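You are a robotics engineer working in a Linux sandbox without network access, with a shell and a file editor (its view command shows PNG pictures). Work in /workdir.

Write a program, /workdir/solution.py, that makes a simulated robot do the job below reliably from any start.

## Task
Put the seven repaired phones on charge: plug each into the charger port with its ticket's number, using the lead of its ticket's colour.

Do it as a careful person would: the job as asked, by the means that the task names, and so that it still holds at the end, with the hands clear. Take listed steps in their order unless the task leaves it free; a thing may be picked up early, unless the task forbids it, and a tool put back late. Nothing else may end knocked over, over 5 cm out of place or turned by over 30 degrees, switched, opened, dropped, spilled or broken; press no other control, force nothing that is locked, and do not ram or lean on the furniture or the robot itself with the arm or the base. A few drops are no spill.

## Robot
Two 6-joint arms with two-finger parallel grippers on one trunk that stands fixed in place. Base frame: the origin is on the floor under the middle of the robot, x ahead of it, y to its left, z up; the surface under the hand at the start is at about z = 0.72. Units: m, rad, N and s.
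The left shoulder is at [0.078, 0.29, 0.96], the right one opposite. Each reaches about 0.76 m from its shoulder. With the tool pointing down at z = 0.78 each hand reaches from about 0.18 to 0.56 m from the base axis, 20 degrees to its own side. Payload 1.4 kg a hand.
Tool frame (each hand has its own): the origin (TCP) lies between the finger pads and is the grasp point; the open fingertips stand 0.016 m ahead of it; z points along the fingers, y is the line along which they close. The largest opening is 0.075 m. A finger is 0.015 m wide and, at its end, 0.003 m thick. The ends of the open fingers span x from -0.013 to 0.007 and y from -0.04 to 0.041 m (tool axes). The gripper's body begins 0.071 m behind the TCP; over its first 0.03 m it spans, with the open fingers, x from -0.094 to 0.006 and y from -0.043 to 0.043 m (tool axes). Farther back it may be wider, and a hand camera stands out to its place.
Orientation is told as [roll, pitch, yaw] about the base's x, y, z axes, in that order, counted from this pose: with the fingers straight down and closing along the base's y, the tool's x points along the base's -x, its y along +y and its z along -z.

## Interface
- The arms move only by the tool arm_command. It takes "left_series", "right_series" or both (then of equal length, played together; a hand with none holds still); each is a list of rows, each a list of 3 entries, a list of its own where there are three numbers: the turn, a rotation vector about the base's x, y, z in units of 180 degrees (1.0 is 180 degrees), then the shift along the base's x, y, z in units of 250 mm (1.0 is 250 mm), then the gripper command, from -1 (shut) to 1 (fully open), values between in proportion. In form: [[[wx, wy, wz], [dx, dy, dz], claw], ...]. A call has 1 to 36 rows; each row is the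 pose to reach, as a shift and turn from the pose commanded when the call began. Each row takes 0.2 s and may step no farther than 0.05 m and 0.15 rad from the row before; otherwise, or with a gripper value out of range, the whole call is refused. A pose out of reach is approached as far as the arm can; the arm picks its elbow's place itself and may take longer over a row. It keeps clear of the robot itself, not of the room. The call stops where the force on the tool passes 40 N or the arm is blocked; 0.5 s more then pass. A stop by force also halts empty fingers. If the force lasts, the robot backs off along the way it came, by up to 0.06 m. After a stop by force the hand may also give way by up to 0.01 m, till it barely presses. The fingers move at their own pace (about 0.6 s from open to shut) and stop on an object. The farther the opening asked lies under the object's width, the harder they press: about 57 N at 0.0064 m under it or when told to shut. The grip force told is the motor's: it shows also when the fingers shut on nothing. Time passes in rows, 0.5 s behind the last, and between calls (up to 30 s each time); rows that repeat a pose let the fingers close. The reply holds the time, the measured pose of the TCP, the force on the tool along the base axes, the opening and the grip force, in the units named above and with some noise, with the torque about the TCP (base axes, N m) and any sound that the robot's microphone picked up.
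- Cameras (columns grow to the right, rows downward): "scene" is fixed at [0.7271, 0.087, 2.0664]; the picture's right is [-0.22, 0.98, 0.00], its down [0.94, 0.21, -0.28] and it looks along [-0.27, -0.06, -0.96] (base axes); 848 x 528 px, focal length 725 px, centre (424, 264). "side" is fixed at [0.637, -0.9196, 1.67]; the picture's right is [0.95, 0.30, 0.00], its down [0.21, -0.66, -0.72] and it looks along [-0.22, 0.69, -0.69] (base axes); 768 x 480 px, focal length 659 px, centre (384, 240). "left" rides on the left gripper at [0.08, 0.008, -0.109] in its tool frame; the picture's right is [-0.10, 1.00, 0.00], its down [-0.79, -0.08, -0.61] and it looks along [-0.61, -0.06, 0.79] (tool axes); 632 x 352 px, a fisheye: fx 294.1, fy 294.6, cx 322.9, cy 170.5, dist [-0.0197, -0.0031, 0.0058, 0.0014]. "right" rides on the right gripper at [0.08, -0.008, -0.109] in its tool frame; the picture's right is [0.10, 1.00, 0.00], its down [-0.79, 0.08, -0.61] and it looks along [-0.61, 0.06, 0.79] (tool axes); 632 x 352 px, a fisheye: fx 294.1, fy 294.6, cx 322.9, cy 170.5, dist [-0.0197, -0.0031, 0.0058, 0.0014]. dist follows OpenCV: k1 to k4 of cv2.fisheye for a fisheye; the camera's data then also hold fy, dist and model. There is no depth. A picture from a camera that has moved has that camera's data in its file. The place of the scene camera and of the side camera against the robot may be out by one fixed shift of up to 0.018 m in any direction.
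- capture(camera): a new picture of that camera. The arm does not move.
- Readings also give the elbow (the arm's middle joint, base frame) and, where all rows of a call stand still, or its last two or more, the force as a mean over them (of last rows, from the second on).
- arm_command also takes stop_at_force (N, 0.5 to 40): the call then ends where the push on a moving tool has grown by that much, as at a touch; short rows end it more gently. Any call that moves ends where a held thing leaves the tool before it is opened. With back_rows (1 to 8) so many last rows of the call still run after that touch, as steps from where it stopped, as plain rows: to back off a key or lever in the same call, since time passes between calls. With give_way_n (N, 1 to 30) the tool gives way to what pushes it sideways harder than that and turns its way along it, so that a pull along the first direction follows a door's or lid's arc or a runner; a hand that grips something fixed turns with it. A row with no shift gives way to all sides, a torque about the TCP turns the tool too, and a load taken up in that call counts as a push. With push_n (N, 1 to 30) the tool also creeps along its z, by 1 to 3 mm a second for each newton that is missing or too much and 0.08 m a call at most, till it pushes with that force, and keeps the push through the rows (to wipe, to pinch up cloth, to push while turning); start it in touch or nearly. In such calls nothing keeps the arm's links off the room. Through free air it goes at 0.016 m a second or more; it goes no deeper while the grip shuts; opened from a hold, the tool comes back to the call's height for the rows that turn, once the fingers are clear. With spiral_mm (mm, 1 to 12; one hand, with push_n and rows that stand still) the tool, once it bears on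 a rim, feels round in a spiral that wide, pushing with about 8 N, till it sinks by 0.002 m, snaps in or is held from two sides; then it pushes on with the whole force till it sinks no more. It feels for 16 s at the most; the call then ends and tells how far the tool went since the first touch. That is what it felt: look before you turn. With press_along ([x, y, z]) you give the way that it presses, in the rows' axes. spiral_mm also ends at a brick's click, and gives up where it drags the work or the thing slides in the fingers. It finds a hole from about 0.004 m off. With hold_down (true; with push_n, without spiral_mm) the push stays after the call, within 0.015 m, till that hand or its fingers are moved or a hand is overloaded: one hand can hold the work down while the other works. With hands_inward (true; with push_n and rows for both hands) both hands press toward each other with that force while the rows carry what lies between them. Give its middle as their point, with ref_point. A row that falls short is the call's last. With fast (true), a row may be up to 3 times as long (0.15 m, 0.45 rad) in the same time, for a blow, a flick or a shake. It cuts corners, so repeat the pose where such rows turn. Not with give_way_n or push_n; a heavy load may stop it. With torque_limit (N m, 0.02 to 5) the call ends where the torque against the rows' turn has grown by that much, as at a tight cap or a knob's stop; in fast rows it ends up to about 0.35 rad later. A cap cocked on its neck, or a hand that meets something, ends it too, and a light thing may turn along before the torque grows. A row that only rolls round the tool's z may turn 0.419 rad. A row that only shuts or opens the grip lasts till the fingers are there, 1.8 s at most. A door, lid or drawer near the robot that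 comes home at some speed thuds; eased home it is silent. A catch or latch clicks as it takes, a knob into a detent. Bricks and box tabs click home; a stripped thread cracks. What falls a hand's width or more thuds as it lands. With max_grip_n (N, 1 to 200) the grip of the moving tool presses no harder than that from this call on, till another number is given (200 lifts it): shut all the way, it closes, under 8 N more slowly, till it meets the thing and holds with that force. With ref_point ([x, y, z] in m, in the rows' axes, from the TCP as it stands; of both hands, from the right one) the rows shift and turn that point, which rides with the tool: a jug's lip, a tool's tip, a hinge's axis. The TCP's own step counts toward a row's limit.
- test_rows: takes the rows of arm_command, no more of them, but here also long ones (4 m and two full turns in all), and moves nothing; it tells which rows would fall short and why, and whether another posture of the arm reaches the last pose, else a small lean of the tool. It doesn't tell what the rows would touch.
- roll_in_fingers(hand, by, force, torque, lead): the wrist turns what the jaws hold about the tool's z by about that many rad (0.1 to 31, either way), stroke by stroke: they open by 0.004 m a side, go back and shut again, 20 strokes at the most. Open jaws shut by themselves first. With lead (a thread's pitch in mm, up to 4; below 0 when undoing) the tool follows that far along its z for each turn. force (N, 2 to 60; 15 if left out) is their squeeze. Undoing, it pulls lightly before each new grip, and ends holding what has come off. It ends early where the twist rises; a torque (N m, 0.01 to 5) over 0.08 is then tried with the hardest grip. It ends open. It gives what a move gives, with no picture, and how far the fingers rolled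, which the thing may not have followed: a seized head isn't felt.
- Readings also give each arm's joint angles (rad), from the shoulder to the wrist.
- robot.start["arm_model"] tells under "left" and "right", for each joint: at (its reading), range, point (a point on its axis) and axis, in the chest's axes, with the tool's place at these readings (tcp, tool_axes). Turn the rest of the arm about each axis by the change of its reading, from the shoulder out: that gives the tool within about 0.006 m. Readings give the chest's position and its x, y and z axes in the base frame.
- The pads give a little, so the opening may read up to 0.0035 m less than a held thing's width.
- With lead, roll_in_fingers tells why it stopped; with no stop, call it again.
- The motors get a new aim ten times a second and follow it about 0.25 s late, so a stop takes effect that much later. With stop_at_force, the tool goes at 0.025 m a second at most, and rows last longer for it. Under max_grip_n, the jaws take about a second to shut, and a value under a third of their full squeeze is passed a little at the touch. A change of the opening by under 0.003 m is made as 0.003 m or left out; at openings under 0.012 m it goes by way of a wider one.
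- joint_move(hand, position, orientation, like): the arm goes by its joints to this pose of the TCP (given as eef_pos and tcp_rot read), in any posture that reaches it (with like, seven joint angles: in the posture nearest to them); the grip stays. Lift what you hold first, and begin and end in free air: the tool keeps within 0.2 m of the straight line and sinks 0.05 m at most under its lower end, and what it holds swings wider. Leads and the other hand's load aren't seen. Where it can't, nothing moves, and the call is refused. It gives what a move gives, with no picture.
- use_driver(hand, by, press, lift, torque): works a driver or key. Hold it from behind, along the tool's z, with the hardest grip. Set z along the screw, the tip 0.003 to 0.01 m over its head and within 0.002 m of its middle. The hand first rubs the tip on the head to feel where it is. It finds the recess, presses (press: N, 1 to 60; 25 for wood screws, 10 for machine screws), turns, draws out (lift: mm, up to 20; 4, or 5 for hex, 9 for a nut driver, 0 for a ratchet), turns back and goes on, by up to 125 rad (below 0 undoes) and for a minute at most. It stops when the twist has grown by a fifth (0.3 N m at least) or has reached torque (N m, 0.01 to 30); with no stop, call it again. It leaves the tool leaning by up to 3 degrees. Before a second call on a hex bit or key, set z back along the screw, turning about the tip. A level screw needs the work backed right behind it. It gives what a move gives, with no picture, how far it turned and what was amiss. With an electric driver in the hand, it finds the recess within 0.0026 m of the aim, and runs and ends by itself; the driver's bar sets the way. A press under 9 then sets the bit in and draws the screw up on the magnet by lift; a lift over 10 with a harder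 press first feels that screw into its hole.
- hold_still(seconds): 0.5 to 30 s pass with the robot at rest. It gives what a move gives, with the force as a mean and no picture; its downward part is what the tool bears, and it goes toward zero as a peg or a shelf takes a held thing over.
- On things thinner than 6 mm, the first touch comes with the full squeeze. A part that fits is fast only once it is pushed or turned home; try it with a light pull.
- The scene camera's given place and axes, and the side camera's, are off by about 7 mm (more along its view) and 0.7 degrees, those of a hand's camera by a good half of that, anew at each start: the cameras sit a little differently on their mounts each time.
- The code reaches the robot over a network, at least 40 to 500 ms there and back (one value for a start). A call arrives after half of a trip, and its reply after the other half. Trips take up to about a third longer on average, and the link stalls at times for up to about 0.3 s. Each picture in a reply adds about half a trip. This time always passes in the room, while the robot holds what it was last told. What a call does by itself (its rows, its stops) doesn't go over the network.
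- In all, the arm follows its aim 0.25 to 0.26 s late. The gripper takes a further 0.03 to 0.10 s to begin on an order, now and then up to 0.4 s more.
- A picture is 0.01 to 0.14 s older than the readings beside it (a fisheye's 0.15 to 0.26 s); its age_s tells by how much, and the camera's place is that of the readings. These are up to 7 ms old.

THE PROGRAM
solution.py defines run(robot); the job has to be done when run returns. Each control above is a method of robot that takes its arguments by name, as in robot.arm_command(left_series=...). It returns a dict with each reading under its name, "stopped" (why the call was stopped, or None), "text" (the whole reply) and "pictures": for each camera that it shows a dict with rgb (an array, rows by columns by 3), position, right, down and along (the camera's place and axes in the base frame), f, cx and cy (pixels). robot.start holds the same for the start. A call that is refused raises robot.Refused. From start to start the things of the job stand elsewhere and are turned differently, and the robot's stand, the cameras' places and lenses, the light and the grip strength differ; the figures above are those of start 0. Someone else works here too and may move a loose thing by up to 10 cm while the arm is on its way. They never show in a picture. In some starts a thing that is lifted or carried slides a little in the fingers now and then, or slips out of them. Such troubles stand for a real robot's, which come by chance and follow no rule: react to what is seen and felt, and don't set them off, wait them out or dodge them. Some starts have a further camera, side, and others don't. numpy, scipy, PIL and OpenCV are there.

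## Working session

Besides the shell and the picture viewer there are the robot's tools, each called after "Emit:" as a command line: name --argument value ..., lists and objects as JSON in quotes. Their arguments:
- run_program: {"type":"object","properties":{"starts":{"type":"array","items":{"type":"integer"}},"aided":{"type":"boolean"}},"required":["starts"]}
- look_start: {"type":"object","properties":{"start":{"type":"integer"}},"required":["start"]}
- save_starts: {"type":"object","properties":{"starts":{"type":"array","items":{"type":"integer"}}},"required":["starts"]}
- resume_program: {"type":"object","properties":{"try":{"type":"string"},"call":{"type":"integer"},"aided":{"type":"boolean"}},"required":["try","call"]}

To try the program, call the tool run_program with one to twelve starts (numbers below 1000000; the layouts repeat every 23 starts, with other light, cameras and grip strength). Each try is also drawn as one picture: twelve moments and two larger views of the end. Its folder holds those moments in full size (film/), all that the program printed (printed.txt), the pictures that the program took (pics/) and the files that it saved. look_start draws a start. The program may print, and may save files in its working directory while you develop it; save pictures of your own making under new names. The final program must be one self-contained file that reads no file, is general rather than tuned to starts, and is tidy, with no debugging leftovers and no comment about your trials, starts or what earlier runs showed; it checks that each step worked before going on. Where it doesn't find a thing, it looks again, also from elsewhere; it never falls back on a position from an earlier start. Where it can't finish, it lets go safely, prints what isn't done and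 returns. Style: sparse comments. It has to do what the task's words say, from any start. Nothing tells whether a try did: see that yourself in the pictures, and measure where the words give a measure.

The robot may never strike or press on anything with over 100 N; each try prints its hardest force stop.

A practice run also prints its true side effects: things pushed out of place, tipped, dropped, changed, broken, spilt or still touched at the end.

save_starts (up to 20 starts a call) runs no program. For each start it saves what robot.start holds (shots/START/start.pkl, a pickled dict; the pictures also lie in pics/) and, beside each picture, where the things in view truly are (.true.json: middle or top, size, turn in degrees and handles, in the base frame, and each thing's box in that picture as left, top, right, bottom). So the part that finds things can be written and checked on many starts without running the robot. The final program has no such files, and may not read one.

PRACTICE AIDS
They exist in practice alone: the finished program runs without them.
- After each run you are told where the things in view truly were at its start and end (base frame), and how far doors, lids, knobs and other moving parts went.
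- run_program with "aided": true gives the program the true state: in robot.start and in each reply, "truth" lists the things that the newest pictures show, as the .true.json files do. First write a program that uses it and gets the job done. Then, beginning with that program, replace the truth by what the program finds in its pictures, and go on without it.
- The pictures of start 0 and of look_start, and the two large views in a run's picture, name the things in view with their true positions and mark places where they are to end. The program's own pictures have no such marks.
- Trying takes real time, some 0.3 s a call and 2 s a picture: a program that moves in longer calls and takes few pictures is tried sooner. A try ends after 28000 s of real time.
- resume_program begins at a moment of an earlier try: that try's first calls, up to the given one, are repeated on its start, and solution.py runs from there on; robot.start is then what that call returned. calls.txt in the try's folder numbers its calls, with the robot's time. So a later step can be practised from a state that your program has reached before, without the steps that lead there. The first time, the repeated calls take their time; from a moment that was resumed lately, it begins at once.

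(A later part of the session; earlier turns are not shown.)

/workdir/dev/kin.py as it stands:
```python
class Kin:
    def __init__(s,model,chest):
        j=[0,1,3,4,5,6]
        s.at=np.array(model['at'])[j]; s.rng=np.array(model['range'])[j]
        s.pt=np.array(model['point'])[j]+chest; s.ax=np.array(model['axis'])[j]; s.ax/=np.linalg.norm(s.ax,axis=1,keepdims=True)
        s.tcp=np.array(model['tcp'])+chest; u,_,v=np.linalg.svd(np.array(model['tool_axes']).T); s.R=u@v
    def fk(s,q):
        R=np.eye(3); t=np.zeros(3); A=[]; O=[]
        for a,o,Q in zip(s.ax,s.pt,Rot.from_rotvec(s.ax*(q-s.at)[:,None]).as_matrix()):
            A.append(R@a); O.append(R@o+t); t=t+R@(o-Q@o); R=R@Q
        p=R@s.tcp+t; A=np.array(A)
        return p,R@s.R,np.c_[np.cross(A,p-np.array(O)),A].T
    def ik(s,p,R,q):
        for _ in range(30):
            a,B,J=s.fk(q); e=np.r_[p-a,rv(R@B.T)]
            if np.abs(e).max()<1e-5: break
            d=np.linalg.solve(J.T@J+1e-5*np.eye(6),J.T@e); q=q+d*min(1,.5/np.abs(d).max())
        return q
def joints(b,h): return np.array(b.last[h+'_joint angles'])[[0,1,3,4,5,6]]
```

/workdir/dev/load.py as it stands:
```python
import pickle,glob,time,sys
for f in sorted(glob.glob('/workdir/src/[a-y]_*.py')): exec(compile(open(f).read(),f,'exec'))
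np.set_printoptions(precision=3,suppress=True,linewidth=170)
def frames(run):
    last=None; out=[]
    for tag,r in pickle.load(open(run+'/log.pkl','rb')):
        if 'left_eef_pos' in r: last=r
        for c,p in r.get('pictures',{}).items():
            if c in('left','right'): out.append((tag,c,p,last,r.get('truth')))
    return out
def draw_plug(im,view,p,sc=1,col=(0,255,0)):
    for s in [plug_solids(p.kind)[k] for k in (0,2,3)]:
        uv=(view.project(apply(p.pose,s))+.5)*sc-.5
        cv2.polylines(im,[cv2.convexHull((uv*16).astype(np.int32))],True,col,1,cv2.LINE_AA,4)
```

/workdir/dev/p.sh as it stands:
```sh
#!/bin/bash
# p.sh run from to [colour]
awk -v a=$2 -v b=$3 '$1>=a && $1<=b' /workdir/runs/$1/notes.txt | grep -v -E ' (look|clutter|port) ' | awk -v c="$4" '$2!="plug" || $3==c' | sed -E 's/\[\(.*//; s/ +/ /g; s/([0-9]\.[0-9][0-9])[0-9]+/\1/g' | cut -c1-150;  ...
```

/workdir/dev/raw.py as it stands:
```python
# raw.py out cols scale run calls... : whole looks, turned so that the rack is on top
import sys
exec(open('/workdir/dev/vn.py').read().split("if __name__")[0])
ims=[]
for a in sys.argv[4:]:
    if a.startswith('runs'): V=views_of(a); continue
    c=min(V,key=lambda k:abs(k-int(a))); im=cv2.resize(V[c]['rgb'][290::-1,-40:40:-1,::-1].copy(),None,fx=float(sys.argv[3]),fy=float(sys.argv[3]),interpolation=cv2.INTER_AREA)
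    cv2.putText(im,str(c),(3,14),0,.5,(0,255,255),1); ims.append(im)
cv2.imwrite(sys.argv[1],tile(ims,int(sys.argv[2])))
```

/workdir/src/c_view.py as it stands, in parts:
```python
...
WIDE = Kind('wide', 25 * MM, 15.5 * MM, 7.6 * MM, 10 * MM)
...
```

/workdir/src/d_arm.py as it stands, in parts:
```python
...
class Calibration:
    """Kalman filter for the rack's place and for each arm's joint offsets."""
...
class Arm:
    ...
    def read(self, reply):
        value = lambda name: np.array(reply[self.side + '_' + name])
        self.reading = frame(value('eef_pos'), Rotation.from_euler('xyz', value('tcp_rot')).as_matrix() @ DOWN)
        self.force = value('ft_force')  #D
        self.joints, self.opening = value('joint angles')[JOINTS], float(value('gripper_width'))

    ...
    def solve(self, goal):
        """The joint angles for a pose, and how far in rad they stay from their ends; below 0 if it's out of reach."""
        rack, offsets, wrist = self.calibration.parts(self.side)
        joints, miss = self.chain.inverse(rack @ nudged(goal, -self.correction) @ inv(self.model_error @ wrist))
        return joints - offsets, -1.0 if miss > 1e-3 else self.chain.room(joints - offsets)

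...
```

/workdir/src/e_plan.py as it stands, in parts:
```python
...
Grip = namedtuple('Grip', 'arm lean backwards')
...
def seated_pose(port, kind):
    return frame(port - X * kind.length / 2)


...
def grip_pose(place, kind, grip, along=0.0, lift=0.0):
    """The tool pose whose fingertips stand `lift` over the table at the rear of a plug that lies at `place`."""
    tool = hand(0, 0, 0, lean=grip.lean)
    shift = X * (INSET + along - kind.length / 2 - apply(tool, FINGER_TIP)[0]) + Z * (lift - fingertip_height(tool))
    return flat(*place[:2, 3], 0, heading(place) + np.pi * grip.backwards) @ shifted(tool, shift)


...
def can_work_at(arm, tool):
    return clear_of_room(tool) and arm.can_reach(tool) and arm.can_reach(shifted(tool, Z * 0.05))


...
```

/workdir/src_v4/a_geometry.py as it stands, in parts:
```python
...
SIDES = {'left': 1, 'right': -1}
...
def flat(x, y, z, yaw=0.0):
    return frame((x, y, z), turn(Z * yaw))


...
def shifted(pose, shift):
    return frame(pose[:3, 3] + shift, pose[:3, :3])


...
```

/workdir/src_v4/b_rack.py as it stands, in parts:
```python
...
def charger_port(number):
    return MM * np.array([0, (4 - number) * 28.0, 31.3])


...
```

View /workdir/v/a.png

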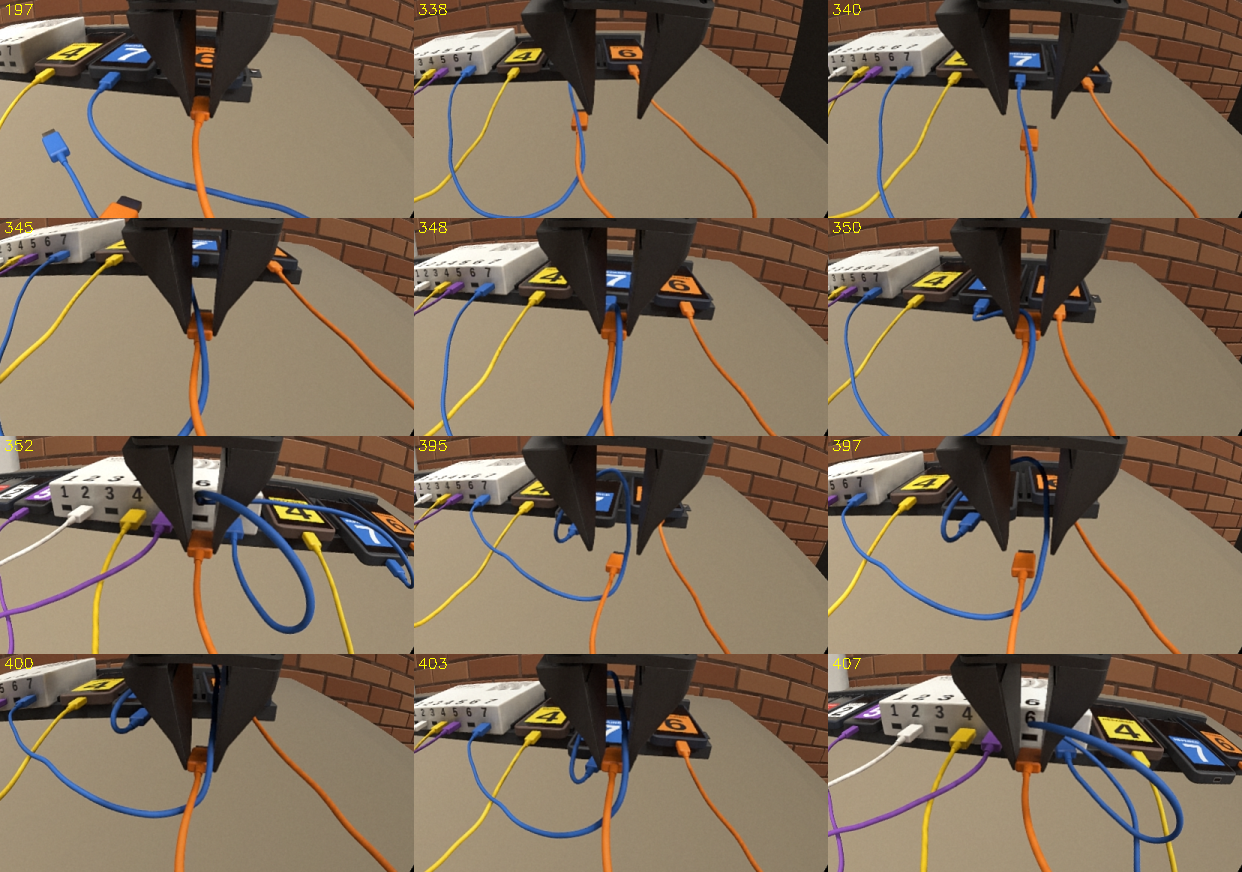

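```bash
cd /workdir; ls shots | head -30; python3 - <<'E'
import cv2,numpy as np
ims=[cv2.imread('shots/%d/pics/000_scene.png'%k) for k in (1,6,9,12)]
print([i is None for i in ims])
cv2.imwrite('v/a.png',np.vstack([np.hstack(ims[:2]),np.hstack(ims[2:])]))
E
```

```text
0
1
10
11
12
13
14
15
16
17
18
19
2
20
21
22
3
4
5
6
7
8
9
[False, False, False, False]
```

View /workdir/v/a.png

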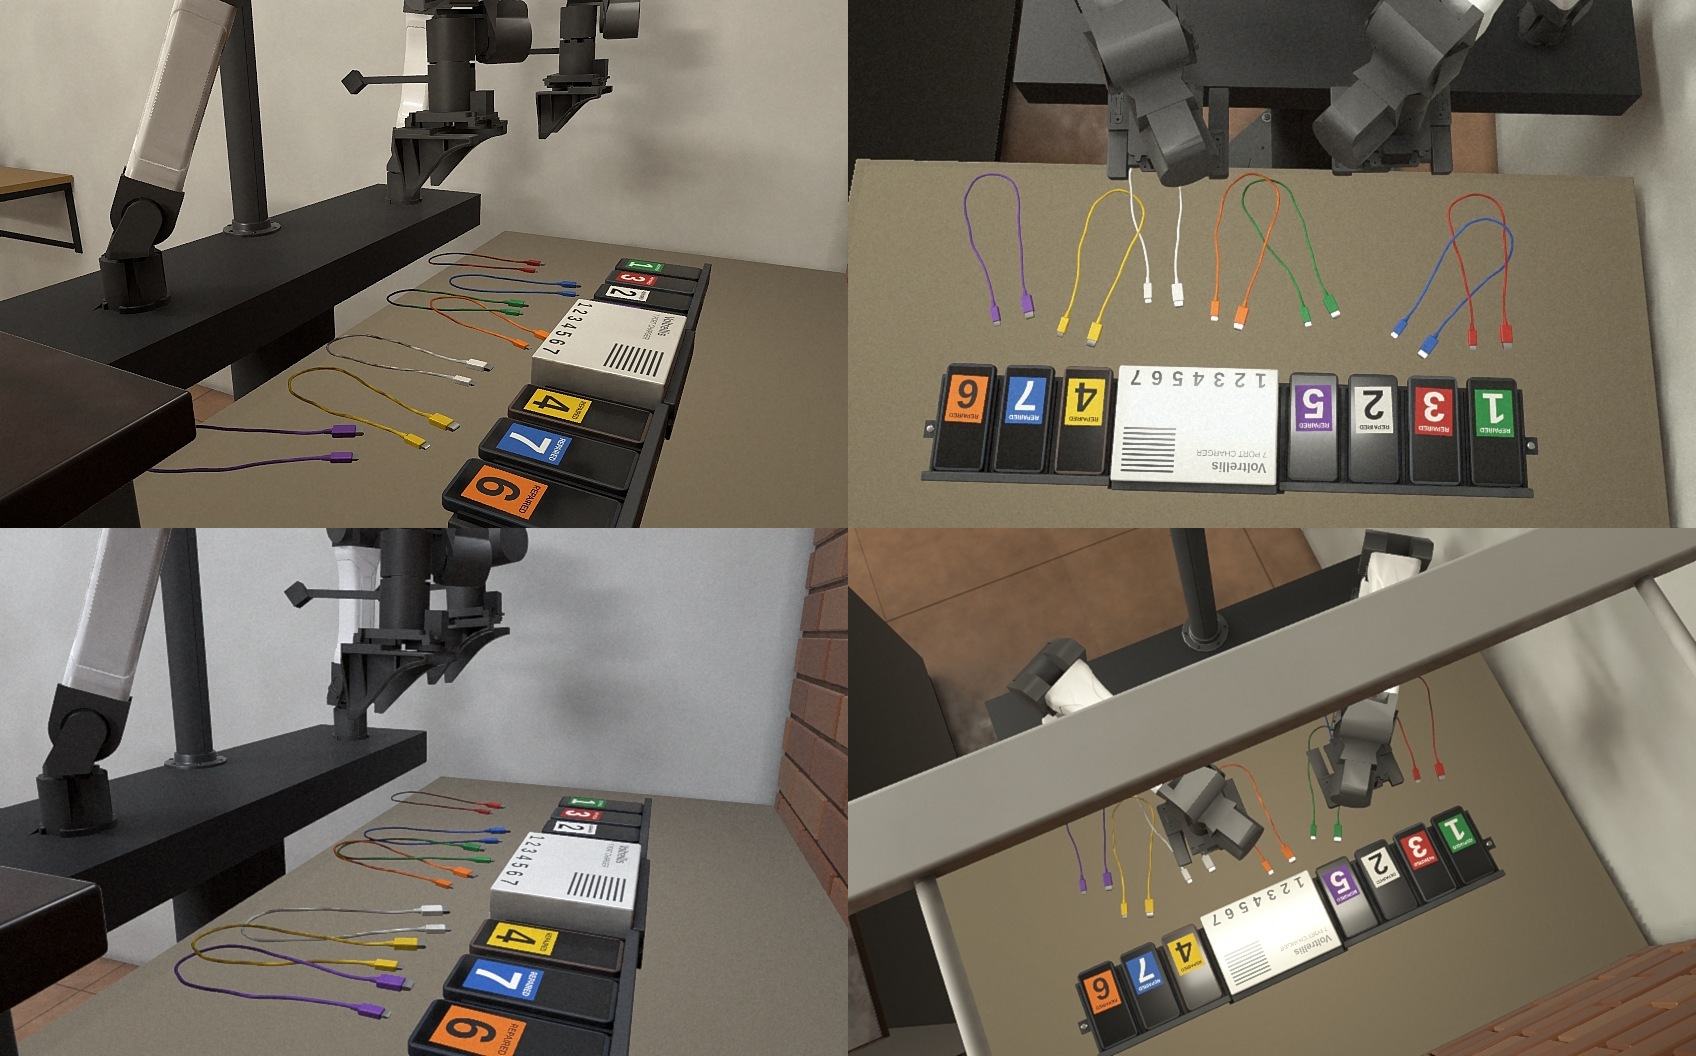

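```bash
cd /workdir; dev/p.sh 025_start35 246 345 purple | grep -v -E ' plug '; dev/p.sh 025_start35 556 620 green| grep -v -E ' plug '
```

```text
246 #### turn purple 0.17 0 
246 == pick purple narrow left 25 False True
250 close 0.02 0.13 0.99 crossed 0
251 down [11.72 6.5 -0.28 -1.58 2.09 -0.86] F 4.2 sag (np.float64(0.8), np.float64(-2.6))
252 width 11
253 held -0.70 3.32 [0.4 0.1 0. ]mm 0.03 0.77 1.17
258 landed [13.2 10.8]mm 0.03
262 landed [20.1 22. ]mm 0.04
264 hold 0.01 [0.3 0. 0.4]mm 0.07 0.56 [-0.6 -0. -0.9]mm pitch 8.57 0.03
265 near [-4.8 -0.4 0.9]mm
266 touch [ 1.9 1. -0.1]mm
267 try [1.9 0. 0.5]mm [ 2.1 0.6 -1.7]mm [ 0. -0.1 -0.7]mm
268 try [ 1.9 0. -0.2]mm [ 2.1 1. -1.6]mm [ 0. -0.3 0.3]mm
269 try [1.9 0.8 0.5]mm [ 2. 1.3 -1.1]mm [ 0. -0.8 1. ]mm
270 try [ 1.9 -0.8 0.5]mm [ 2. 1.7 -1.1]mm [ 0. -1.1 1.8]mm
271 try [1.9 0. 1.5]mm [1.9 1.1 0.9]mm [ 0. -2.3 2.6]mm
272 try [ 1.9 0. -1.5]mm [ 2. 0.5 -1.9]mm [ 0. -2.9 2.8]mm
274 hold 0.01 [ 0.2 -0. 0.3]mm 0.10 0.50 [-0. 0. -0.1]mm pitch 0.47 0.09
275 near [-4.2 0.3 2.5]mm
276 touch [ 9.2 -2.4 5.8]mm
277 try [4. 0. 1.5]mm [ 9.4 -1.3 4.6]mm [ 0. 0.7 -3.2]mm
278 push 15 [ 9.5 -1.4 4.5]mm
279 try [4. 0. 0.8]mm [ 9.4 -1.2 4.4]mm [ 0. 1.4 -4.7]mm
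280 push 15 [ 9.6 -0.9 4.4]mm
281 try [4. 0.8 1.5]mm [ 9.4 -1. 4.5]mm [ 0. 1.9 -6.2]mm
282 push 15 [ 9.4 -0.9 4.4]mm
283 try [ 4. -0.8 1.5]mm [ 9.3 -0.6 4.1]mm [ 0. 2.7 -7.6]mm
284 push 15 [ 9.6 -0.7 4.1]mm
285 try [4. 0. 2.5]mm [ 9.4 -0.7 4.3]mm [ 0. 2.7 -8.9]mm
286 push 15 [ 9.5 -0.8 4.2]mm
287 try [ 4. 0. -0.5]mm [ 9.5 -0.8 4.2]mm [ 0. 3.1 -9.8]mm
288 push 15 [ 9.7 -0.8 4.1]mm
289 !! TROUBLE purple - it would not go into its port
295 cling [0. 0.]mm
295 put [-85. 138.8]mm 0
299 #### turn purple 0.17 1 
299 == pick purple wide left 25 False True
303 close 0.03 0.10 0.97 crossed 0
305 down [-1. -0.39 4.02 -0.3 -0.88 -0.74] F 4.6 sag (np.float64(0.4), np.float64(1.9))
306 width 15.4
307 held -0.60 2.31 [0.6 0.1 0. ]mm 0.03 0.83 1.33
315 cling [6.27 0. ]
315 put [-65. 201.]mm 0
321 #### turn purple 0.17 0 
321 == pick purple narrow left 25 False True
325 close 0.04 0.15 0.99 crossed 0
326 down [-2.32 -0.46 0.53 -0.07 -0.72 -0.97] F 3.8 sag (np.float64(-1.0), np.float64(0.0))
327 width 11
328 held -0.24 4.22 [-0.3 0. 0. ]mm 0.05 0.75 0.98
333 landed [11.4 10.5]mm 0.03
337 landed [17. 18.8]mm 0.04
339 hold 0.01 [ 0.6 -0. 0.8]mm 0.06 0.61 [-0.2 0. -0.4]mm pitch 7.83 0.02
340 near [-5. 0.1 0.7]mm
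341 touch [ 2.6 -0.7 1.1]mm
342 try [2.6 0. 0.8]mm [ 3.7 -0.9 -2.7]mm [ 0. 0.2 -1. ]mm
343 heard: snap
343 push 15 [ 8.5 -1.2 -2.6]mm

556 #### turn green None 0 {}
556 == pick green wide left 25 False True
560 close 0.04 0.11 0.99 crossed 0
561 down [-5.34 1.72 1.87 0.37 -0.74 -0.5 ] F 6.7 sag (np.float64(0.6), np.float64(-1.2))
562 width 15.4
563 held -0.00 3.61 [0.3 0. 0. ]mm 0.04 0.79 0.41
566 hold 0.01 [-0.2 0. -0.3]mm 0.15 0.55 [-0.8 0. -1.2]mm pitch 8.85 0.08
567 near [-5.5 -0.7 0.3]mm
568 touch [ 1.8 -0.4 1.5]mm
569 try [1.8 0. 0.4]mm [ 1.8 1. -2.3]mm [ 0. 0.7 -0.9]mm
570 try [ 1.8 0. -0.3]mm [ 1.7 2.3 -1.2]mm [0. 0.2 0.5]mm
571 try [1.7 0.8 0.3]mm [ 1.7 2.8 -1. ]mm [ 0. -1. 0.9]mm
572 try [ 1.7 -0.8 0.3]mm [ 1.5 0.5 -1.2]mm [ 0. -2. 1.6]mm
573 try [1.5 0. 1.2]mm [1.6 0.7 1.7]mm [ 0. -2.6 2.3]mm
574 try [ 1.5 0. -1.8]mm [ 3.6 -1. -3.2]mm [ 0. -3. 2.1]mm
575 push 15 [ 3.8 -1.1 -3.2]mm
576 push 18 [ 3.9 -1.1 -3.6]mm
577 push 21 [ 4.1 -1.1 -3.5]mm
578 push 24 [ 4.4 -1. -3.6]mm
580 hold 0.01 [0.2 0. 0.4]mm 0.17 0.46 [0. 0. 0.1]mm pitch -0.40 0.16
581 near [-4.7 -1.4 2.7]mm
582 touch [ 3.9 -0.5 2.9]mm
583 try [3.9 0. 1.5]mm [ 3.8 -0.5 0. ]mm [ 0. 1.4 -3.3]mm
584 push 15 [ 3.5 -0.2 -2.3]mm
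585 try [3.9 0. 0.8]mm [ 4. 2.5 -1.5]mm [ 0. 1.5 -1.8]mm
586 push 15 [ 5.5 2. -3.9]mm
587 try [3.9 0.8 1.5]mm [3.6 3.3 0.9]mm [ 0. 0.5 -0.3]mm
588 push 15 [3.8 3.4 0.5]mm
589 try [ 3.9 -0.8 1.5]mm [ 3.8 -0.1 1.4]mm [ 0. -0.8 0.1]mm
590 push 15 [ 3.6 -0.2 0.8]mm
591 try [3.9 0. 2.5]mm [3.6 1.3 2.7]mm [ 0. -1.1 0.5]mm
592 push 15 [3.5 1.2 2.6]mm
593 try [ 3.9 0. -0.5]mm [3.8 1.2 0.3]mm [ 0. -1.7 0.4]mm
594 push 15 [ 3.7 1.2 -0.1]mm
595 !! TROUBLE green - it would not go into its port
601 cling [11.63 0. ]
601 put [-85. 456.]mm 0
605 #### turn green None 1 {}
605 == pick green wide left 25 False True
609 close 0.04 0.13 1 crossed 0
610 down [-0.46 -5.45 -2.93 1.36 -0.04 -1.16] F 2.6 sag (np.float64(0.3), np.float64(-2.3))
611 width 15.4
612 held -0.40 3.05 [1.6 0.3 0. ]mm 0.04 0.81 0.71
615 hold 0.01 [-0.1 0. -0.2]mm 0.17 0.54 [-0.4 0. -0.6]mm pitch 6.54 0.10
616 near [-5.2 -1.2 0.7]mm
617 touch [2. 1.1 0.4]mm
618 try [2. 0. 0.5]mm [ 5.1 -0.8 -2.1]mm [ 0. 0.5 -0.7]mm
619 push 15 [ 5.9 -0.5 -2.5]mm
620 push 18 [ 6.4 -0.5 -2.4]mm
```

```bash
cd /workdir; python3 dev/vn.py v/a.png 4 4 80 90 runs/025_start35 253 264 274 339 563 566 580 615; grep -h ' hold ' runs/025_*/notes.txt | awk '{print $(NF-1)}' | sort -n | awk '{printf "%.0f ",$1}'; echo; grep ' mount ' runs/025_start35/notes.txt; grep -h -B0 ' hold ' runs/025_start35/notes.txt | cut -c1-120
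```

```text
-25 -13 -6 -6 -3 -3 -3 -2 -2 -1 -1 -1 -1 -1 -1 -0 -0 -0 -0 -0 -0 -0 -0 0 0 0 0 0 0 0 0 0 0 1 1 1 1 1 1 1 1 1 1 1 1 1 1 1 1 1 1 1 1 1 2 2 2 2 2 2 2 2 2 2 2 2 2 2 3 3 3 3 4 4 4 4 6 7 8 8 9 9 9 9 11 
2 mount left 0.9516 [ -0.92   0.5    0.93 -10.53  -2.99   2.03]
4 mount right 0.8871 [-1.2   1.12  1.46  3.37 -3.18 -3.22]
11 mount left 0.9516 [ -0.69   0.76   0.93 -10.6   -2.99   2.1 ]
18 mount right 0.9677 [-0.46  0.79  1.37  3.4  -3.12 -3.22]
60 hold 0.0108 [0.1 0.  0.1]mm 0.01533 0.7948 [-0. -0. -0.]mm pitch 1.249 0.00574
--
81 hold 0.0108 [0.3 0.  0.5]mm 0.04916 0.6392 [0. 0. 0.]mm pitch 2.769 0.03424
--
135 hold 0.0108 [ 0.9 -0.   1.4]mm 0.07632 0.6773 [-0.1  0.  -0.1]mm pitch 9.373 0.01772
--
186 hold 0.0108 [ 0. -0.  0.]mm 0.005777 0.759 [ 0. -0.  0.]mm pitch -2.435 0.005743
--
211 hold 0.0108 [0.2 0.  0.3]mm 0.01206 0.7468 [0.1 0.  0.1]mm pitch -0.3214 0.007312
--
236 hold 0.0108 [0.2 0.  0.3]mm 0.008182 0.7674 [0.2 0.  0.3]mm pitch -2.654 0.008236
--
264 hold 0.0108 [0.3 0.  0.4]mm 0.07486 0.5653 [-0.6 -0.  -0.9]mm pitch 8.574 0.03916
--
274 hold 0.0108 [ 0.2 -0.   0.3]mm 0.1092 0.5055 [-0.   0.  -0.1]mm pitch 0.4785 0.09861
--
339 hold 0.0108 [ 0.6 -0.   0.8]mm 0.06577 0.6184 [-0.2  0.  -0.4]mm pitch 7.837 0.02376
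--
389 hold 0.0149 [-0.1 -0.  -0.1]mm 0.03352 0.8307 [-0. -0. -0.]mm pitch 1.07 0.01501
--
423 hold 0.0149 [-0.1 -0.  -0.2]mm 0.09388 0.6837 [-0.3 -0.  -0.5]mm pitch 3.338 0.04166
--
456 hold 0.0149 [-0.1 -0.  -0.1]mm 0.0211 0.8051 [-0.1 -0.  -0.1]mm pitch 0.2484 0.01211
--
493 hold 0.0146 [-0.   0.  -0.1]mm 0.1154 0.5245 [-0.3  0.  -0.5]mm pitch 0.2108 0.115
--
529 hold 0.0149 [-0.2 -0.  -0.4]mm 0.02785 0.8234 [-0.2 -0.  -0.4]mm pitch 0.7181 0.01167
--
549 hold 0.0146 [ 0.1 -0.   0.1]mm 0.04975 0.7486 [ 0.1 -0.   0.1]mm pitch 2.138 0.02522
--
566 hold 0.0149 [-0.2  0.  -0.3]mm 0.1565 0.558 [-0.8  0.  -1.2]mm pitch 8.853 0.08346
--
580 hold 0.0149 [0.2 0.  0.4]mm 0.1717 0.4606 [0.  0.  0.1]mm pitch -0.4014 0.1652
--
615 hold 0.0149 [-0.1  0.  -0.2]mm 0.1767 0.5415 [-0.4  0.  -0.6]mm pitch 6.548 0.107
```

View /workdir/v/a.png

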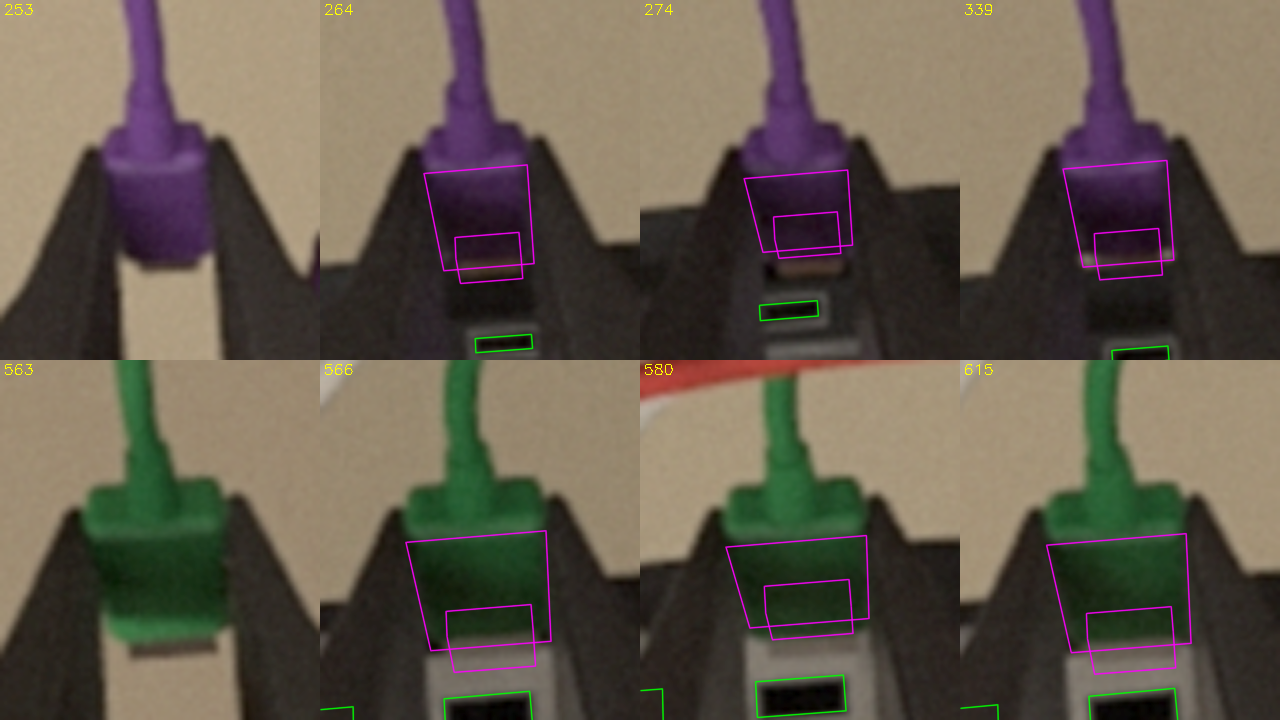

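```bash
cd /workdir; grep -E ' look ' runs/025_start34/notes.txt | awk '$1>133 && $1<156{printf $1" "}'; echo;  grep -E ' look ' runs/025_start33/notes.txt | awk '$1>128 && $1<150{printf $1" "}'; echo;  grep -E ' look ' runs/025_start35/notes.txt | awk '$1>116 && $1<140{printf $1" "}'; python3 dev/raw.py v/a.png 3 0.75 runs/025_start34 141 145 149 runs/025_start33 136 140 144 runs/025_start35 124 128 132
```

```text
134 137 142 146 150 152 
129 132 137 141 145 147 
117 120 125 129 133 135 
```

View /workdir/v/a.png

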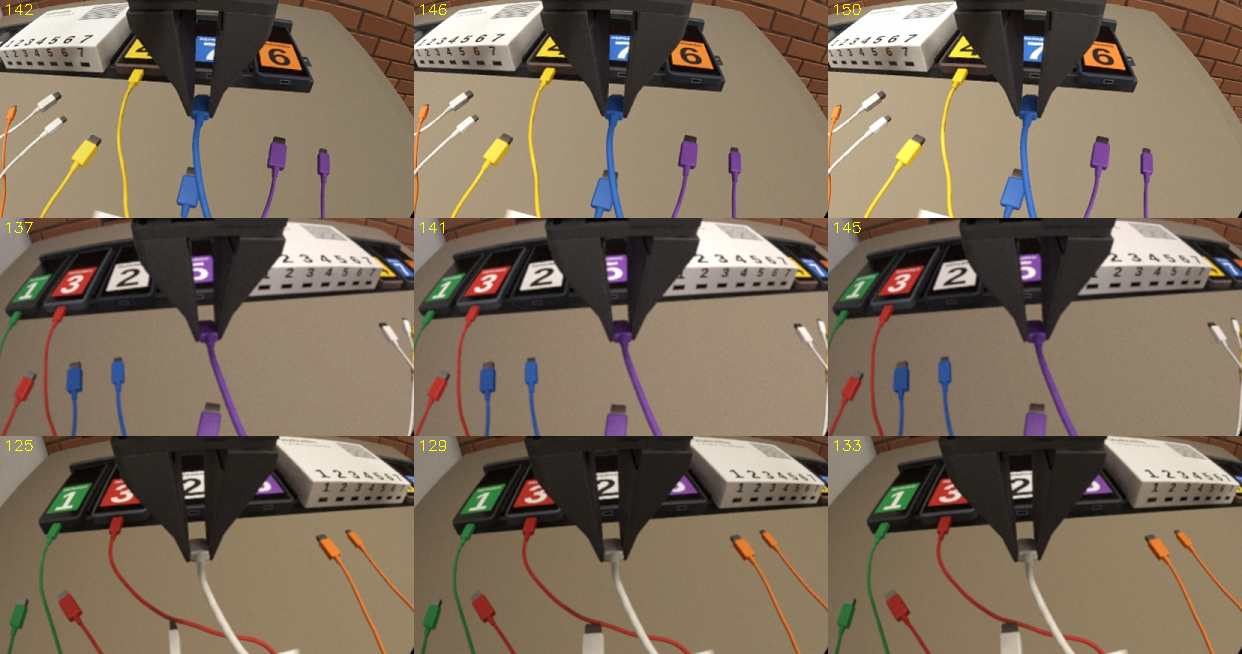

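```bash
cd /workdir; python3 - <<'E'
import glob,re,numpy as np
for run in sorted(glob.glob('runs/025_*')):
    L=open(run+'/notes.txt').read().splitlines()
    print(run, [l[l.index('rack'):] for l in L if ' tickets ' in l])
    out=[]
    for i,l in enumerate(L):
        if ' landed ' in l:
            p=L[i-1]; v=re.findall(r'-?\d+\.?\d*',p[p.index('['):])
            last=not any(' landed ' in m for m in L[i+1:i+6])
            out.append('%s(%d,%d°)%s'%(p.split()[2][0],float(v[0]),float(v[2]),' |' if last else ''))
    print('  ',' '.join(out))
    # at the later pick
    out=[]
    for i,l in enumerate(L):
        if '#### turn' in l and ' None 0' in l:
            p=next((m for m in L[i:i+6] if ' plug ' in m and ' wide ' in m),None)
            if p:
                v=re.findall(r'-?\d+\.?\d*',p[p.index('['):]); c=p.split()[2]
                y0=dict(green=402,red=320,white=239,purple=157,yellow=-157,blue=-239,orange=-320)[c]
                out.append('%s(%d,%+d,%d°)'%(c[0],float(v[0]),float(v[1])-y0,float(v[2])))
    print('  pick',' '.join(out[:9]))
# heights before a snap
H=[]
for run in sorted(glob.glob('runs/02[2-5]_*')):
    try: L=open(run+'/notes.txt').read().splitlines()
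    except: continue
    for i,l in enumerate(L):
        if 'heard: snap' in l:
            for m in L[max(0,i-2):i]:
                if m.split()[1] in('touch','try','push'):
                    g=re.findall(r'\[([^\]]*)\]',m); v=list(map(float,g[1 if m.split()[1]=='try' else 0].split())); H.append(v)
H=np.array(H); print(len(H)); print(H[(H[:,0]>4.5)&(abs(H[:,2])>2.6)])
E
```

```text
runs/025_start30 ['rack [ 526.  -122.7]mm']
   r(-125,-7°) r(-123,-10°) | g(-120,1°) | y(-129,171°) y(-125,77°) y(-122,3°) | b(-120,-3°) | w(-134,-10°) | o(-73,14°) o(-77,11°) o(-90,2°) | p(-122,-10°) p(-120,-7°) |
  pick y(-24,+42,89°) y(-49,+14,-44°) y(-156,+46,41°) y(-150,+43,0°) y(-87,+89,18°) y(-88,+78,7°) y(-87,+75,11°) y(-88,+76,12°) y(-88,+75,11°)
runs/025_start33 ['rack [490.9 -13. ]mm']
   r(-121,-8°) r(-122,-7°) | g(-120,-4°) g(-123,-14°) g(-121,-10°) | o(-116,6°) | y(-125,171°) y(-124,-4°) | b(-121,4°) | w(-117,4°) |
  pick y(-104,+34,-9°) p(-103,+18,-15°) b(-112,+29,5°) w(-106,+23,27°) o(-106,+32,-1°) r(-96,+30,-9°) g(-97,+19,-16°)
runs/025_start34 ['rack [530.2 -69.3]mm']
   r(-124,-8°) r(-125,-8°) | g(-123,15°) | y(-128,177°) y(-124,-9°) | o(-125,-11°) | w(-128,-4°) w(-127,-13°) w(-127,-7°) | p(-140,152°) p(-134,-6°) |
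  pick y(-102,+30,-14°) p(-119,+31,-6°) b(-81,+20,54°) w(-116,+33,-8°) o(-92,+68,-4°) r(-104,+28,-13°) r(-73,+38,0°) g(-119,+50,-1°)
runs/025_start35 ['rack [ 441.5 -112.8]mm']
   r(-122,3°) r(-117,0°) | g(-118,8°) | y(-101,-4°) y(-114,2°) | b(-110,-12°) b(-118,-3°) | o(-118,-10°) o(-115,2°) | p(-118,-4°) p(-116,3°) | p(-122,-1°) p(-121,3°) |
  pick y(-105,+32,-2°) y(-82,+46,1°) y(-82,+43,0°) p(-116,+21,-3°) p(-86,+27,-1°) b(-106,+36,-2°) b(-82,+45,0°) w(-132,+19,-1°) w(-65,+16,-3°)
runs/025_start36 ['rack [532.5 -53. ]mm']
   r(-124,-6°) r(-126,-10°) | g(-126,-15°) g(-123,-7°) g(-122,-10°) | w(-125,-1°) w(-128,-10°) | y(-84,-1°) | o(-88,15°) o(-89,15°) | b(-118,-1°) b(-118,8°) | p(-129,-6°) p(-126,-6°) |
  pick y(-101,+41,52°) p(-114,+23,-13°) b(-114,+25,10°) w(-112,+32,-3°) o(-107,+33,-6°) r(-102,+30,-12°) g(-101,+17,-20°)
runs/025_start37 ['rack [ 543.1 -152.6]mm']
   y(-119,-11°) y(-118,-5°) | r(-130,-12°) r(-127,-10°) | g(-121,1°) g(-126,-13°) g(-125,-13°) | p(-116,-8°) p(-111,-6°) | b(-123,-12°) b(-122,-8°) | o(-123,-17°) o(-119,-3°) | w(-122,23°) |
  pick y(-101,+31,-11°) y(-74,+46,0°) p(-86,+31,-8°) b(-104,+33,-8°) w(-101,+35,46°) o(-105,+32,-7°) r(-103,+29,-13°) r(-67,-87,-43°) r(-96,-89,-45°)
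430
[[ 5.  -0.3  3. ]
 [ 8.1  0.   2.7]
 [ 5.5  0.3  2.7]
 [ 4.8 -0.4  4. ]]
```

```bash
cd /workdir; ls runs/025_start3[3457]/film | tr '\n' ' '; for s in 33 34 35 37; do grep -n -m1 ' None 0' runs/025_start$s/notes.txt | cut -c1-40; done; python3 - <<'E'
import cv2,glob,numpy as np
ims=[]
for s,ks in ((33,(4,5)),(34,(4,5)),(35,(5,6)),(37,(4,5))):
    f=sorted(glob.glob('runs/025_start%d/film/*'%s))
    for k in ks:
        im=cv2.imread(f[k]); im=cv2.resize(im,(800,500),interpolation=cv2.INTER_AREA)[120:480,60:660]; cv2.putText(im,'%d %s'%(s,f[k][-12:]),(3,14),0,.5,(0,255,255),1); ims.append(im)
cv2.imwrite('v/a.png',np.vstack([np.hstack(ims[k:k+2]) for k in range(0,8,2)]))
E
```

```text
runs/025_start33/film: 00_0s.png 01_54s.png 02_90s.png 03_147s.png 04_223s.png 05_349s.png 06_496s.png 07_721s.png 08_848s.png 09_1050s.png 10_1235s.png 11_1517s.png  runs/025_start34/film: 00_0s.png 01_47s.png 02_101s.png 03_152s.png 04_257s.png 05_371s.png 06_590s.png 07_823s.png 08_1020s.png 09_1198s.png 10_1485s.png 11_1681s.png  runs/025_start35/film: 00_0s.png 01_42s.png 02_102s.png 03_164s.png 04_266s.png 05_374s.png 06_581s.png 07_816s.png 08_1009s.png 09_1180s.png 10_1459s.png 11_1634s.png  runs/025_start37/film: 00_0s.png 01_39s.png 02_103s.png 03_153s.png 04_220s.png 05_313s.png 06_484s.png 07_677s.png 08_841s.png 09_990s.png 10_1224s.png 11_1424s.png 292:272 #### turn yellow None 0 {}
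276:261 #### turn yellow None 0 {}
355:346 #### turn yellow None 0 {}
307:276 #### turn yellow None 0 {}
```

View /workdir/v/a.png

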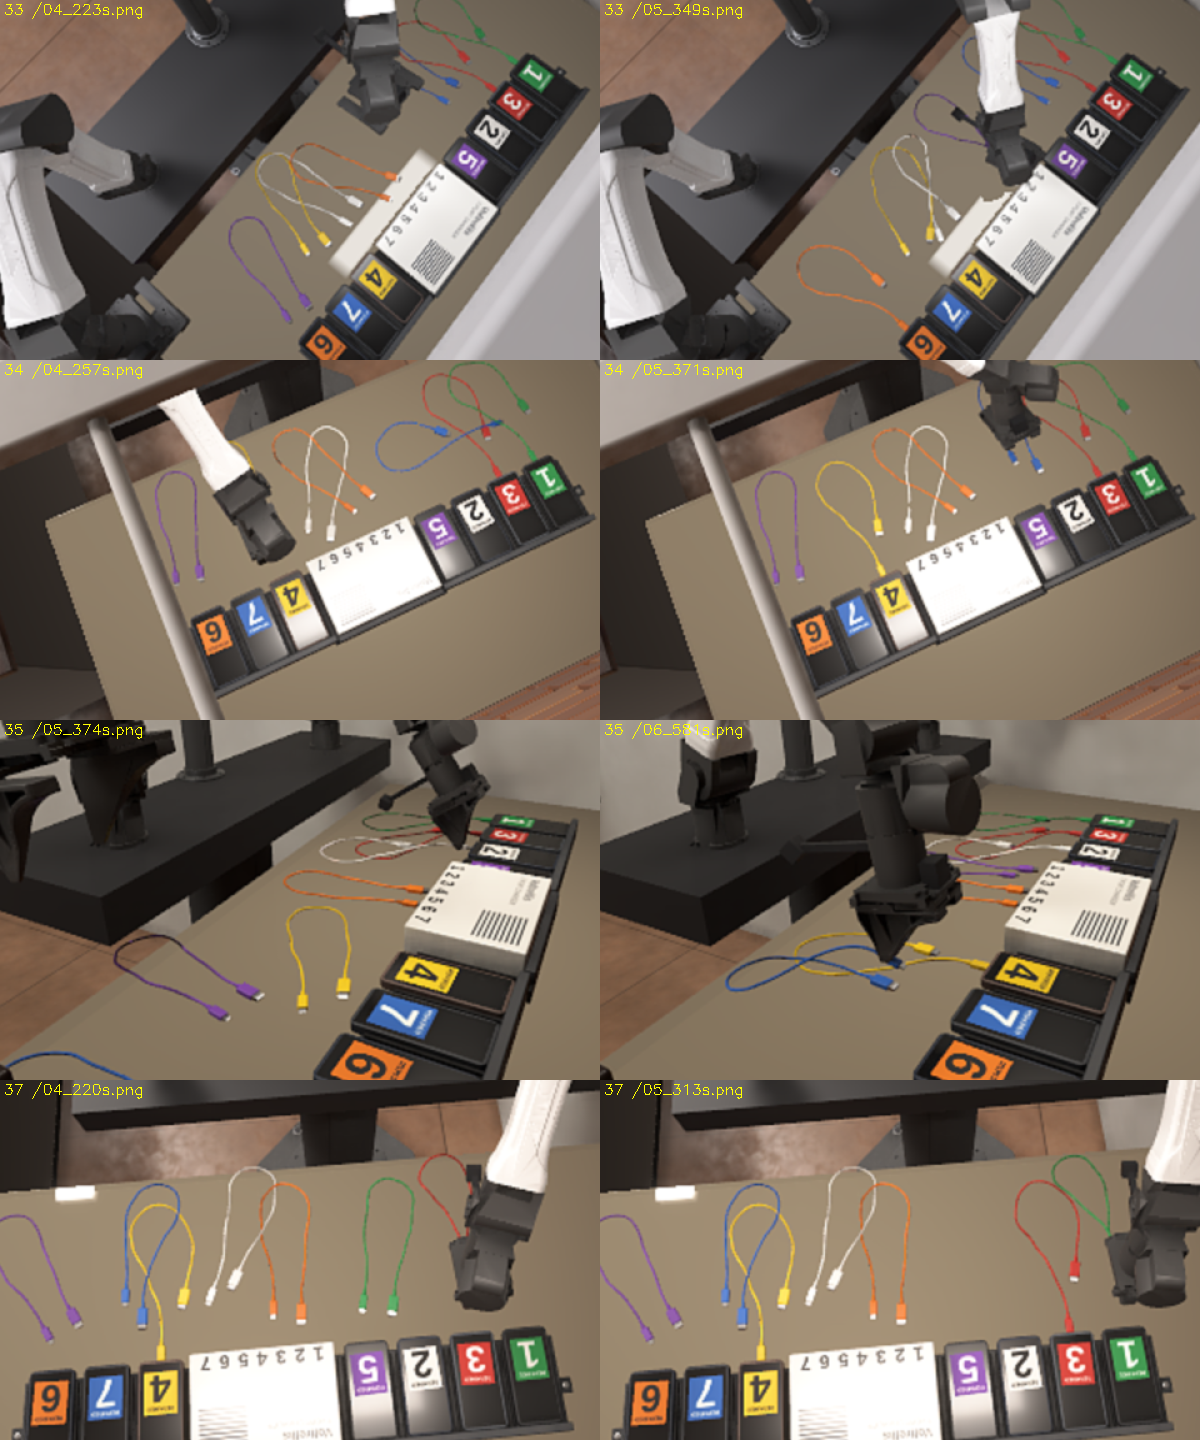

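```bash
cd /workdir; cat dev/load.py; cat dev/reach.py; python3 - <<'E'
import pickle
print(pickle.load(open('dev/racks.pkl','rb')))
E
grep -h -o 'rack \[.*' runs/02[3-5]*/notes.txt | tr '\n' ' '
```

```text
import pickle,glob,time,sys
for f in sorted(glob.glob('/workdir/src/[a-y]_*.py')): exec(compile(open(f).read(),f,'exec'))
np.set_printoptions(precision=3,suppress=True,linewidth=170)
def frames(run):
    last=None; out=[]
    for tag,r in pickle.load(open(run+'/log.pkl','rb')):
        if 'left_eef_pos' in r: last=r
        for c,p in r.get('pictures',{}).items():
            if c in('left','right'): out.append((tag,c,p,last,r.get('truth')))
    return out
def draw_plug(im,view,p,sc=1,col=(0,255,0)):
    for s in [plug_solids(p.kind)[k] for k in (0,2,3)]:
        uv=(view.project(apply(p.pose,s))+.5)*sc-.5
        cv2.polylines(im,[cv2.convexHull((uv*16).astype(np.int32))],True,col,1,cv2.LINE_AA,4)
exec(open('dev/base0.py').read()); exec(open('dev/kin.py').read())
s=pickle.load(open('shots/0/start.pkl','rb'))
for h in ('right',):
  K=Kin(s['arm_model'][h],np.array([0,0,.9602]))
  for z,yaw in ((.765,0),(.735,.5),(.735,-.5),(.735,1.2),(.735,-1.2)):
    print(h,'z',z,'yaw',yaw)
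    ys=np.arange(-.65,.36,.05); print('     ',' '.join('%4d'%round(y*100) for y in ys))
    for x in (.2,.25,.3,.35,.4,.45,.5,.55,.6):
        row=[]
        for y in ys:
            R=Rot.from_euler('z',yaw).as_matrix()@rot_of([0,-.436,0]); p=np.array([x,y,z]); q=K.at.copy()
            p0,Q,_=K.fk(q)
            for t in (.3,.6,1): q=K.ik(p0+t*(p-p0),Rot.from_rotvec(t*rv(R@Q.T)).as_matrix()@Q,q)
            a,B,J=K.fk(q); ok=np.linalg.norm(a-p)<1e-3
            m=np.minimum(q-K.rng[:,0],K.rng[:,1]-q)
            row.append('   .' if not ok else ' %d:%d'%(m.argmin(),min(9,m.min()*10)) if m.min()>0 else '  x%d'%m.argmin())
        print('%.2f '%x,' '.join(row))
{0: array([ 0.49579073, -0.05902363,  0.00298656,  0.01232718]), 1: array([ 0.44650086,  0.03823171,  0.00290526, -0.01753919]), 2: array([ 0.53396696, -0.01268611, -0.00085471,  0.00356694]), 3: array([ 0.44335577, -0.06942153,  0.0007395 , -0.01950089]), 4: array([ 0.49352494, -0.10789494,  0.00115947,  0.03523252]), 5: array([0.48728572, 0.04349462, 0.00213178, 0.02443974]), 6: array([ 5.34918516e-01, -1.61449441e-01, -3.58397488e-04, -5.86161739e-03]), 7: array([ 5.40880598e-01, -1.12084351e-01,  3.53832385e-04,  2.70943098e-02]), 8: array([ 0.53681927, -0.00603208, -0.00117139,  0.05358978]), 9: array([ 0.44332997, -0.02811158,  0.00361592, -0.05968595]), 10: array([ 0.49780844, -0.0208391 ,  0.00129213, -0.03079851]), 11: array([ 5.29698776e-01, -7.18375118e-02, -3.06257372e-04, -2.35280948e-02]), 12: array([ 0.44548777, -0.11294214,  0.00172758,  0.0200528 ]), 13: array([ 5.37776460e-01, -5.80456099e-02,  2.09512394e-04,  2.25372280e-02]), 14: array([ 0.55520579, -0.16038733,  0.00284464,  0.01258328]), 15: array([ 0.53238638, -0.06729832, -0.00121576, -0.00903495]), 16: array([ 0.47788923, -0.01868121, -0.00153227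, -0.01429647]), 17: array([ 0.4937463 , -0.06562737,  0.00163646, -0.00068687]), 18: array([ 0.45748382, -0.16091348,  0.00417845,  0.01085488]), 19: array([ 0.48253769, -0.01832332, -0.0006466 , -0.02101892]), 20: array([ 0.54010594,  0.03083767,  0.0015099 , -0.01046263]), 21: array([ 0.54307064, -0.0553928 ,  0.00145943,  0.0240245 ]), 22: array([ 0.4299563 , -0.06908869, -0.00127119, -0.03104576])}
rack [496.1 -57.3]mm rack [446.4  39.5]mm rack [524.8 -10.1]mm rack [436.3 -55.3]mm rack [ 487.8 -106.6]mm rack [ 535.2 -162.1]mm rack [496.6  34.1]mm rack [ 526.1 -122.2]mm rack [530.8  -5.1]mm rack [444.2 -31. ]mm rack [ 526.  -122.7]mm rack [490.9 -13. ]mm rack [530.2 -69.3]mm rack [ 441.5 -112.8]mm rack [532.5 -53. ]mm rack [ 543.1 -152.6]mm 
```

```bash
cd /workdir; cat > dev/r2.py <<'E'
exec(open('dev/load.py').read())
def note(*a,**k): pass
class R: pass
R.start=pickle.load(open('shots/0/start.pkl','rb'))
racks=pickle.load(open('dev/racks.pkl','rb'))
def setup(k):
    c=Calibration(); c.state[:4]=racks[k]; return c,[Arm(R,s,c) for s in SIDES]
if __name__=='__main__':
  print(R.start['arm_model']['left']['range'])
  for k in (6,14,18,7,4,12,20,5):
    c,arms=setup(k); print('layout',k,racks[k])
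    for a in arms:
      print('  ',a.side,' '.join('%d:'%n+'/'.join('%.2f'%a.solve(shifted(grip_pose(seated_pose(charger_port(n),WIDE),WIDE,Grip(a,lean,False)),Z*0.027+X*0.015))[1] for lean in (12,25,35)) for n in ((1,2,3,5) if a.side=='left' else (1,7))))
  c,arms=setup(14)
  for x in (-0.085,-0.12):
   for y in np.arange(0.06,0.33,0.03):
    print(x,'%.2f'%y,''.join('#' if can_work_at(arms[1],grip_pose(flat(x,y,0,np.radians(w)),WIDE,Grip(arms[1],25,False))) else '.' for w in range(-90,91,10)),''.join('#' if can_work_at(arms[0],grip_pose(flat(x,y,0,np.radians(w)),WIDE,Grip(arms[0],25,False))) else '.' for w in range(-90,91,10)))
E
python3 dev/r2.py
```

```text
[[-2.58309, 3.01942], [-1.53589, 2.05949], [0.0, 0.0], [0.03491, 3.05433], [-1.53589, 1.53589], [0.03491, 3.10669], [-2.05949, 2.05949]]
layout 6 [ 0.535 -0.161 -0.    -0.006]
   left 1:-1.00/-1.00/0.39 2:-1.00/-1.00/-1.00 3:-1.00/-1.00/-1.00 5:-1.00/-1.00/-1.00
   right 1:0.44/0.96/1.20 7:0.84/1.27/1.15
layout 14 [ 0.555 -0.16   0.003  0.013]
   left 1:-1.00/-1.00/0.06 2:-1.00/-1.00/-1.00 3:-1.00/-1.00/-1.00 5:-1.00/-1.00/-1.00
   right 1:0.07/0.83/1.12 7:0.74/1.18/1.26
layout 18 [ 0.457 -0.161  0.004  0.011]
   left 1:-1.00/0.65/0.91 2:-1.00/0.37/0.72 3:-1.00/-1.00/0.45 5:-1.00/-1.00/-1.00
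   right 1:0.88/1.24/1.11 7:1.06/0.99/0.78
layout 7 [ 0.541 -0.112  0.     0.027]
   left 1:-1.00/0.29/0.73 2:-1.00/-1.00/0.52 3:-1.00/-1.00/0.18 5:-1.00/-1.00/-1.00
   right 1:-1.00/0.73/1.04 7:0.77/1.21/1.24
layout 4 [ 0.494 -0.108  0.001  0.035]
   left 1:0.15/0.77/1.03 2:-1.00/0.57/0.87 3:-1.00/0.26/0.68 5:-1.00/-1.00/-1.00
   right 1:0.60/1.04/1.20 7:0.93/1.24/1.01
layout 12 [ 0.445 -0.113  0.002  0.02 ]
   left 1:0.65/1.01/1.10 2:0.42/0.86/1.08 3:-1.00/0.66/0.91 5:-1.00/-1.00/0.43
   right 1:0.82/1.17/1.16 7:1.07/0.99/0.79
layout 20 [ 0.54   0.031  0.002 -0.01 ]
   left 1:0.57/1.05/1.25 2:0.43/0.96/1.21 3:0.22/0.86/1.15 5:-1.00/0.57/0.92
   right 1:-1.00/-1.00/-1.00 7:0.17/0.84/1.12
layout 5 [0.487 0.043 0.002 0.024]
   left 1:0.89/1.27/1.10 2:0.84/1.22/1.17 3:0.78/1.16/1.21 5:0.57/1.00/1.16
   right 1:-1.00/-1.00/0.31 7:0.70/1.11/1.21
-0.085 0.06 .################## ##########.........
-0.085 0.09 ..################# ############.......
-0.085 0.12 ..################# ##############.....
-0.085 0.15 ..################# ################...
-0.085 0.18 ....############### #################..
-0.085 0.21 .....############## #################..
-0.085 0.24 .......############ #################..
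-0.085 0.27 .........########## ##################.
-0.085 0.30 ............####... ##################.
-0.085 0.33 ................... ##################.
-0.12 0.06 .################## ############.......
-0.12 0.09 ..################# ##############.....
-0.12 0.12 ..################# ###############....
-0.12 0.15 ..################# ################...
-0.12 0.18 ...################ #################..
-0.12 0.21 ....############### #################..
-0.12 0.24 .....############## #################..
-0.12 0.27 .......############ #################..
-0.12 0.30 ..........######### ##################.
-0.12 0.33 ................... ##################.
```

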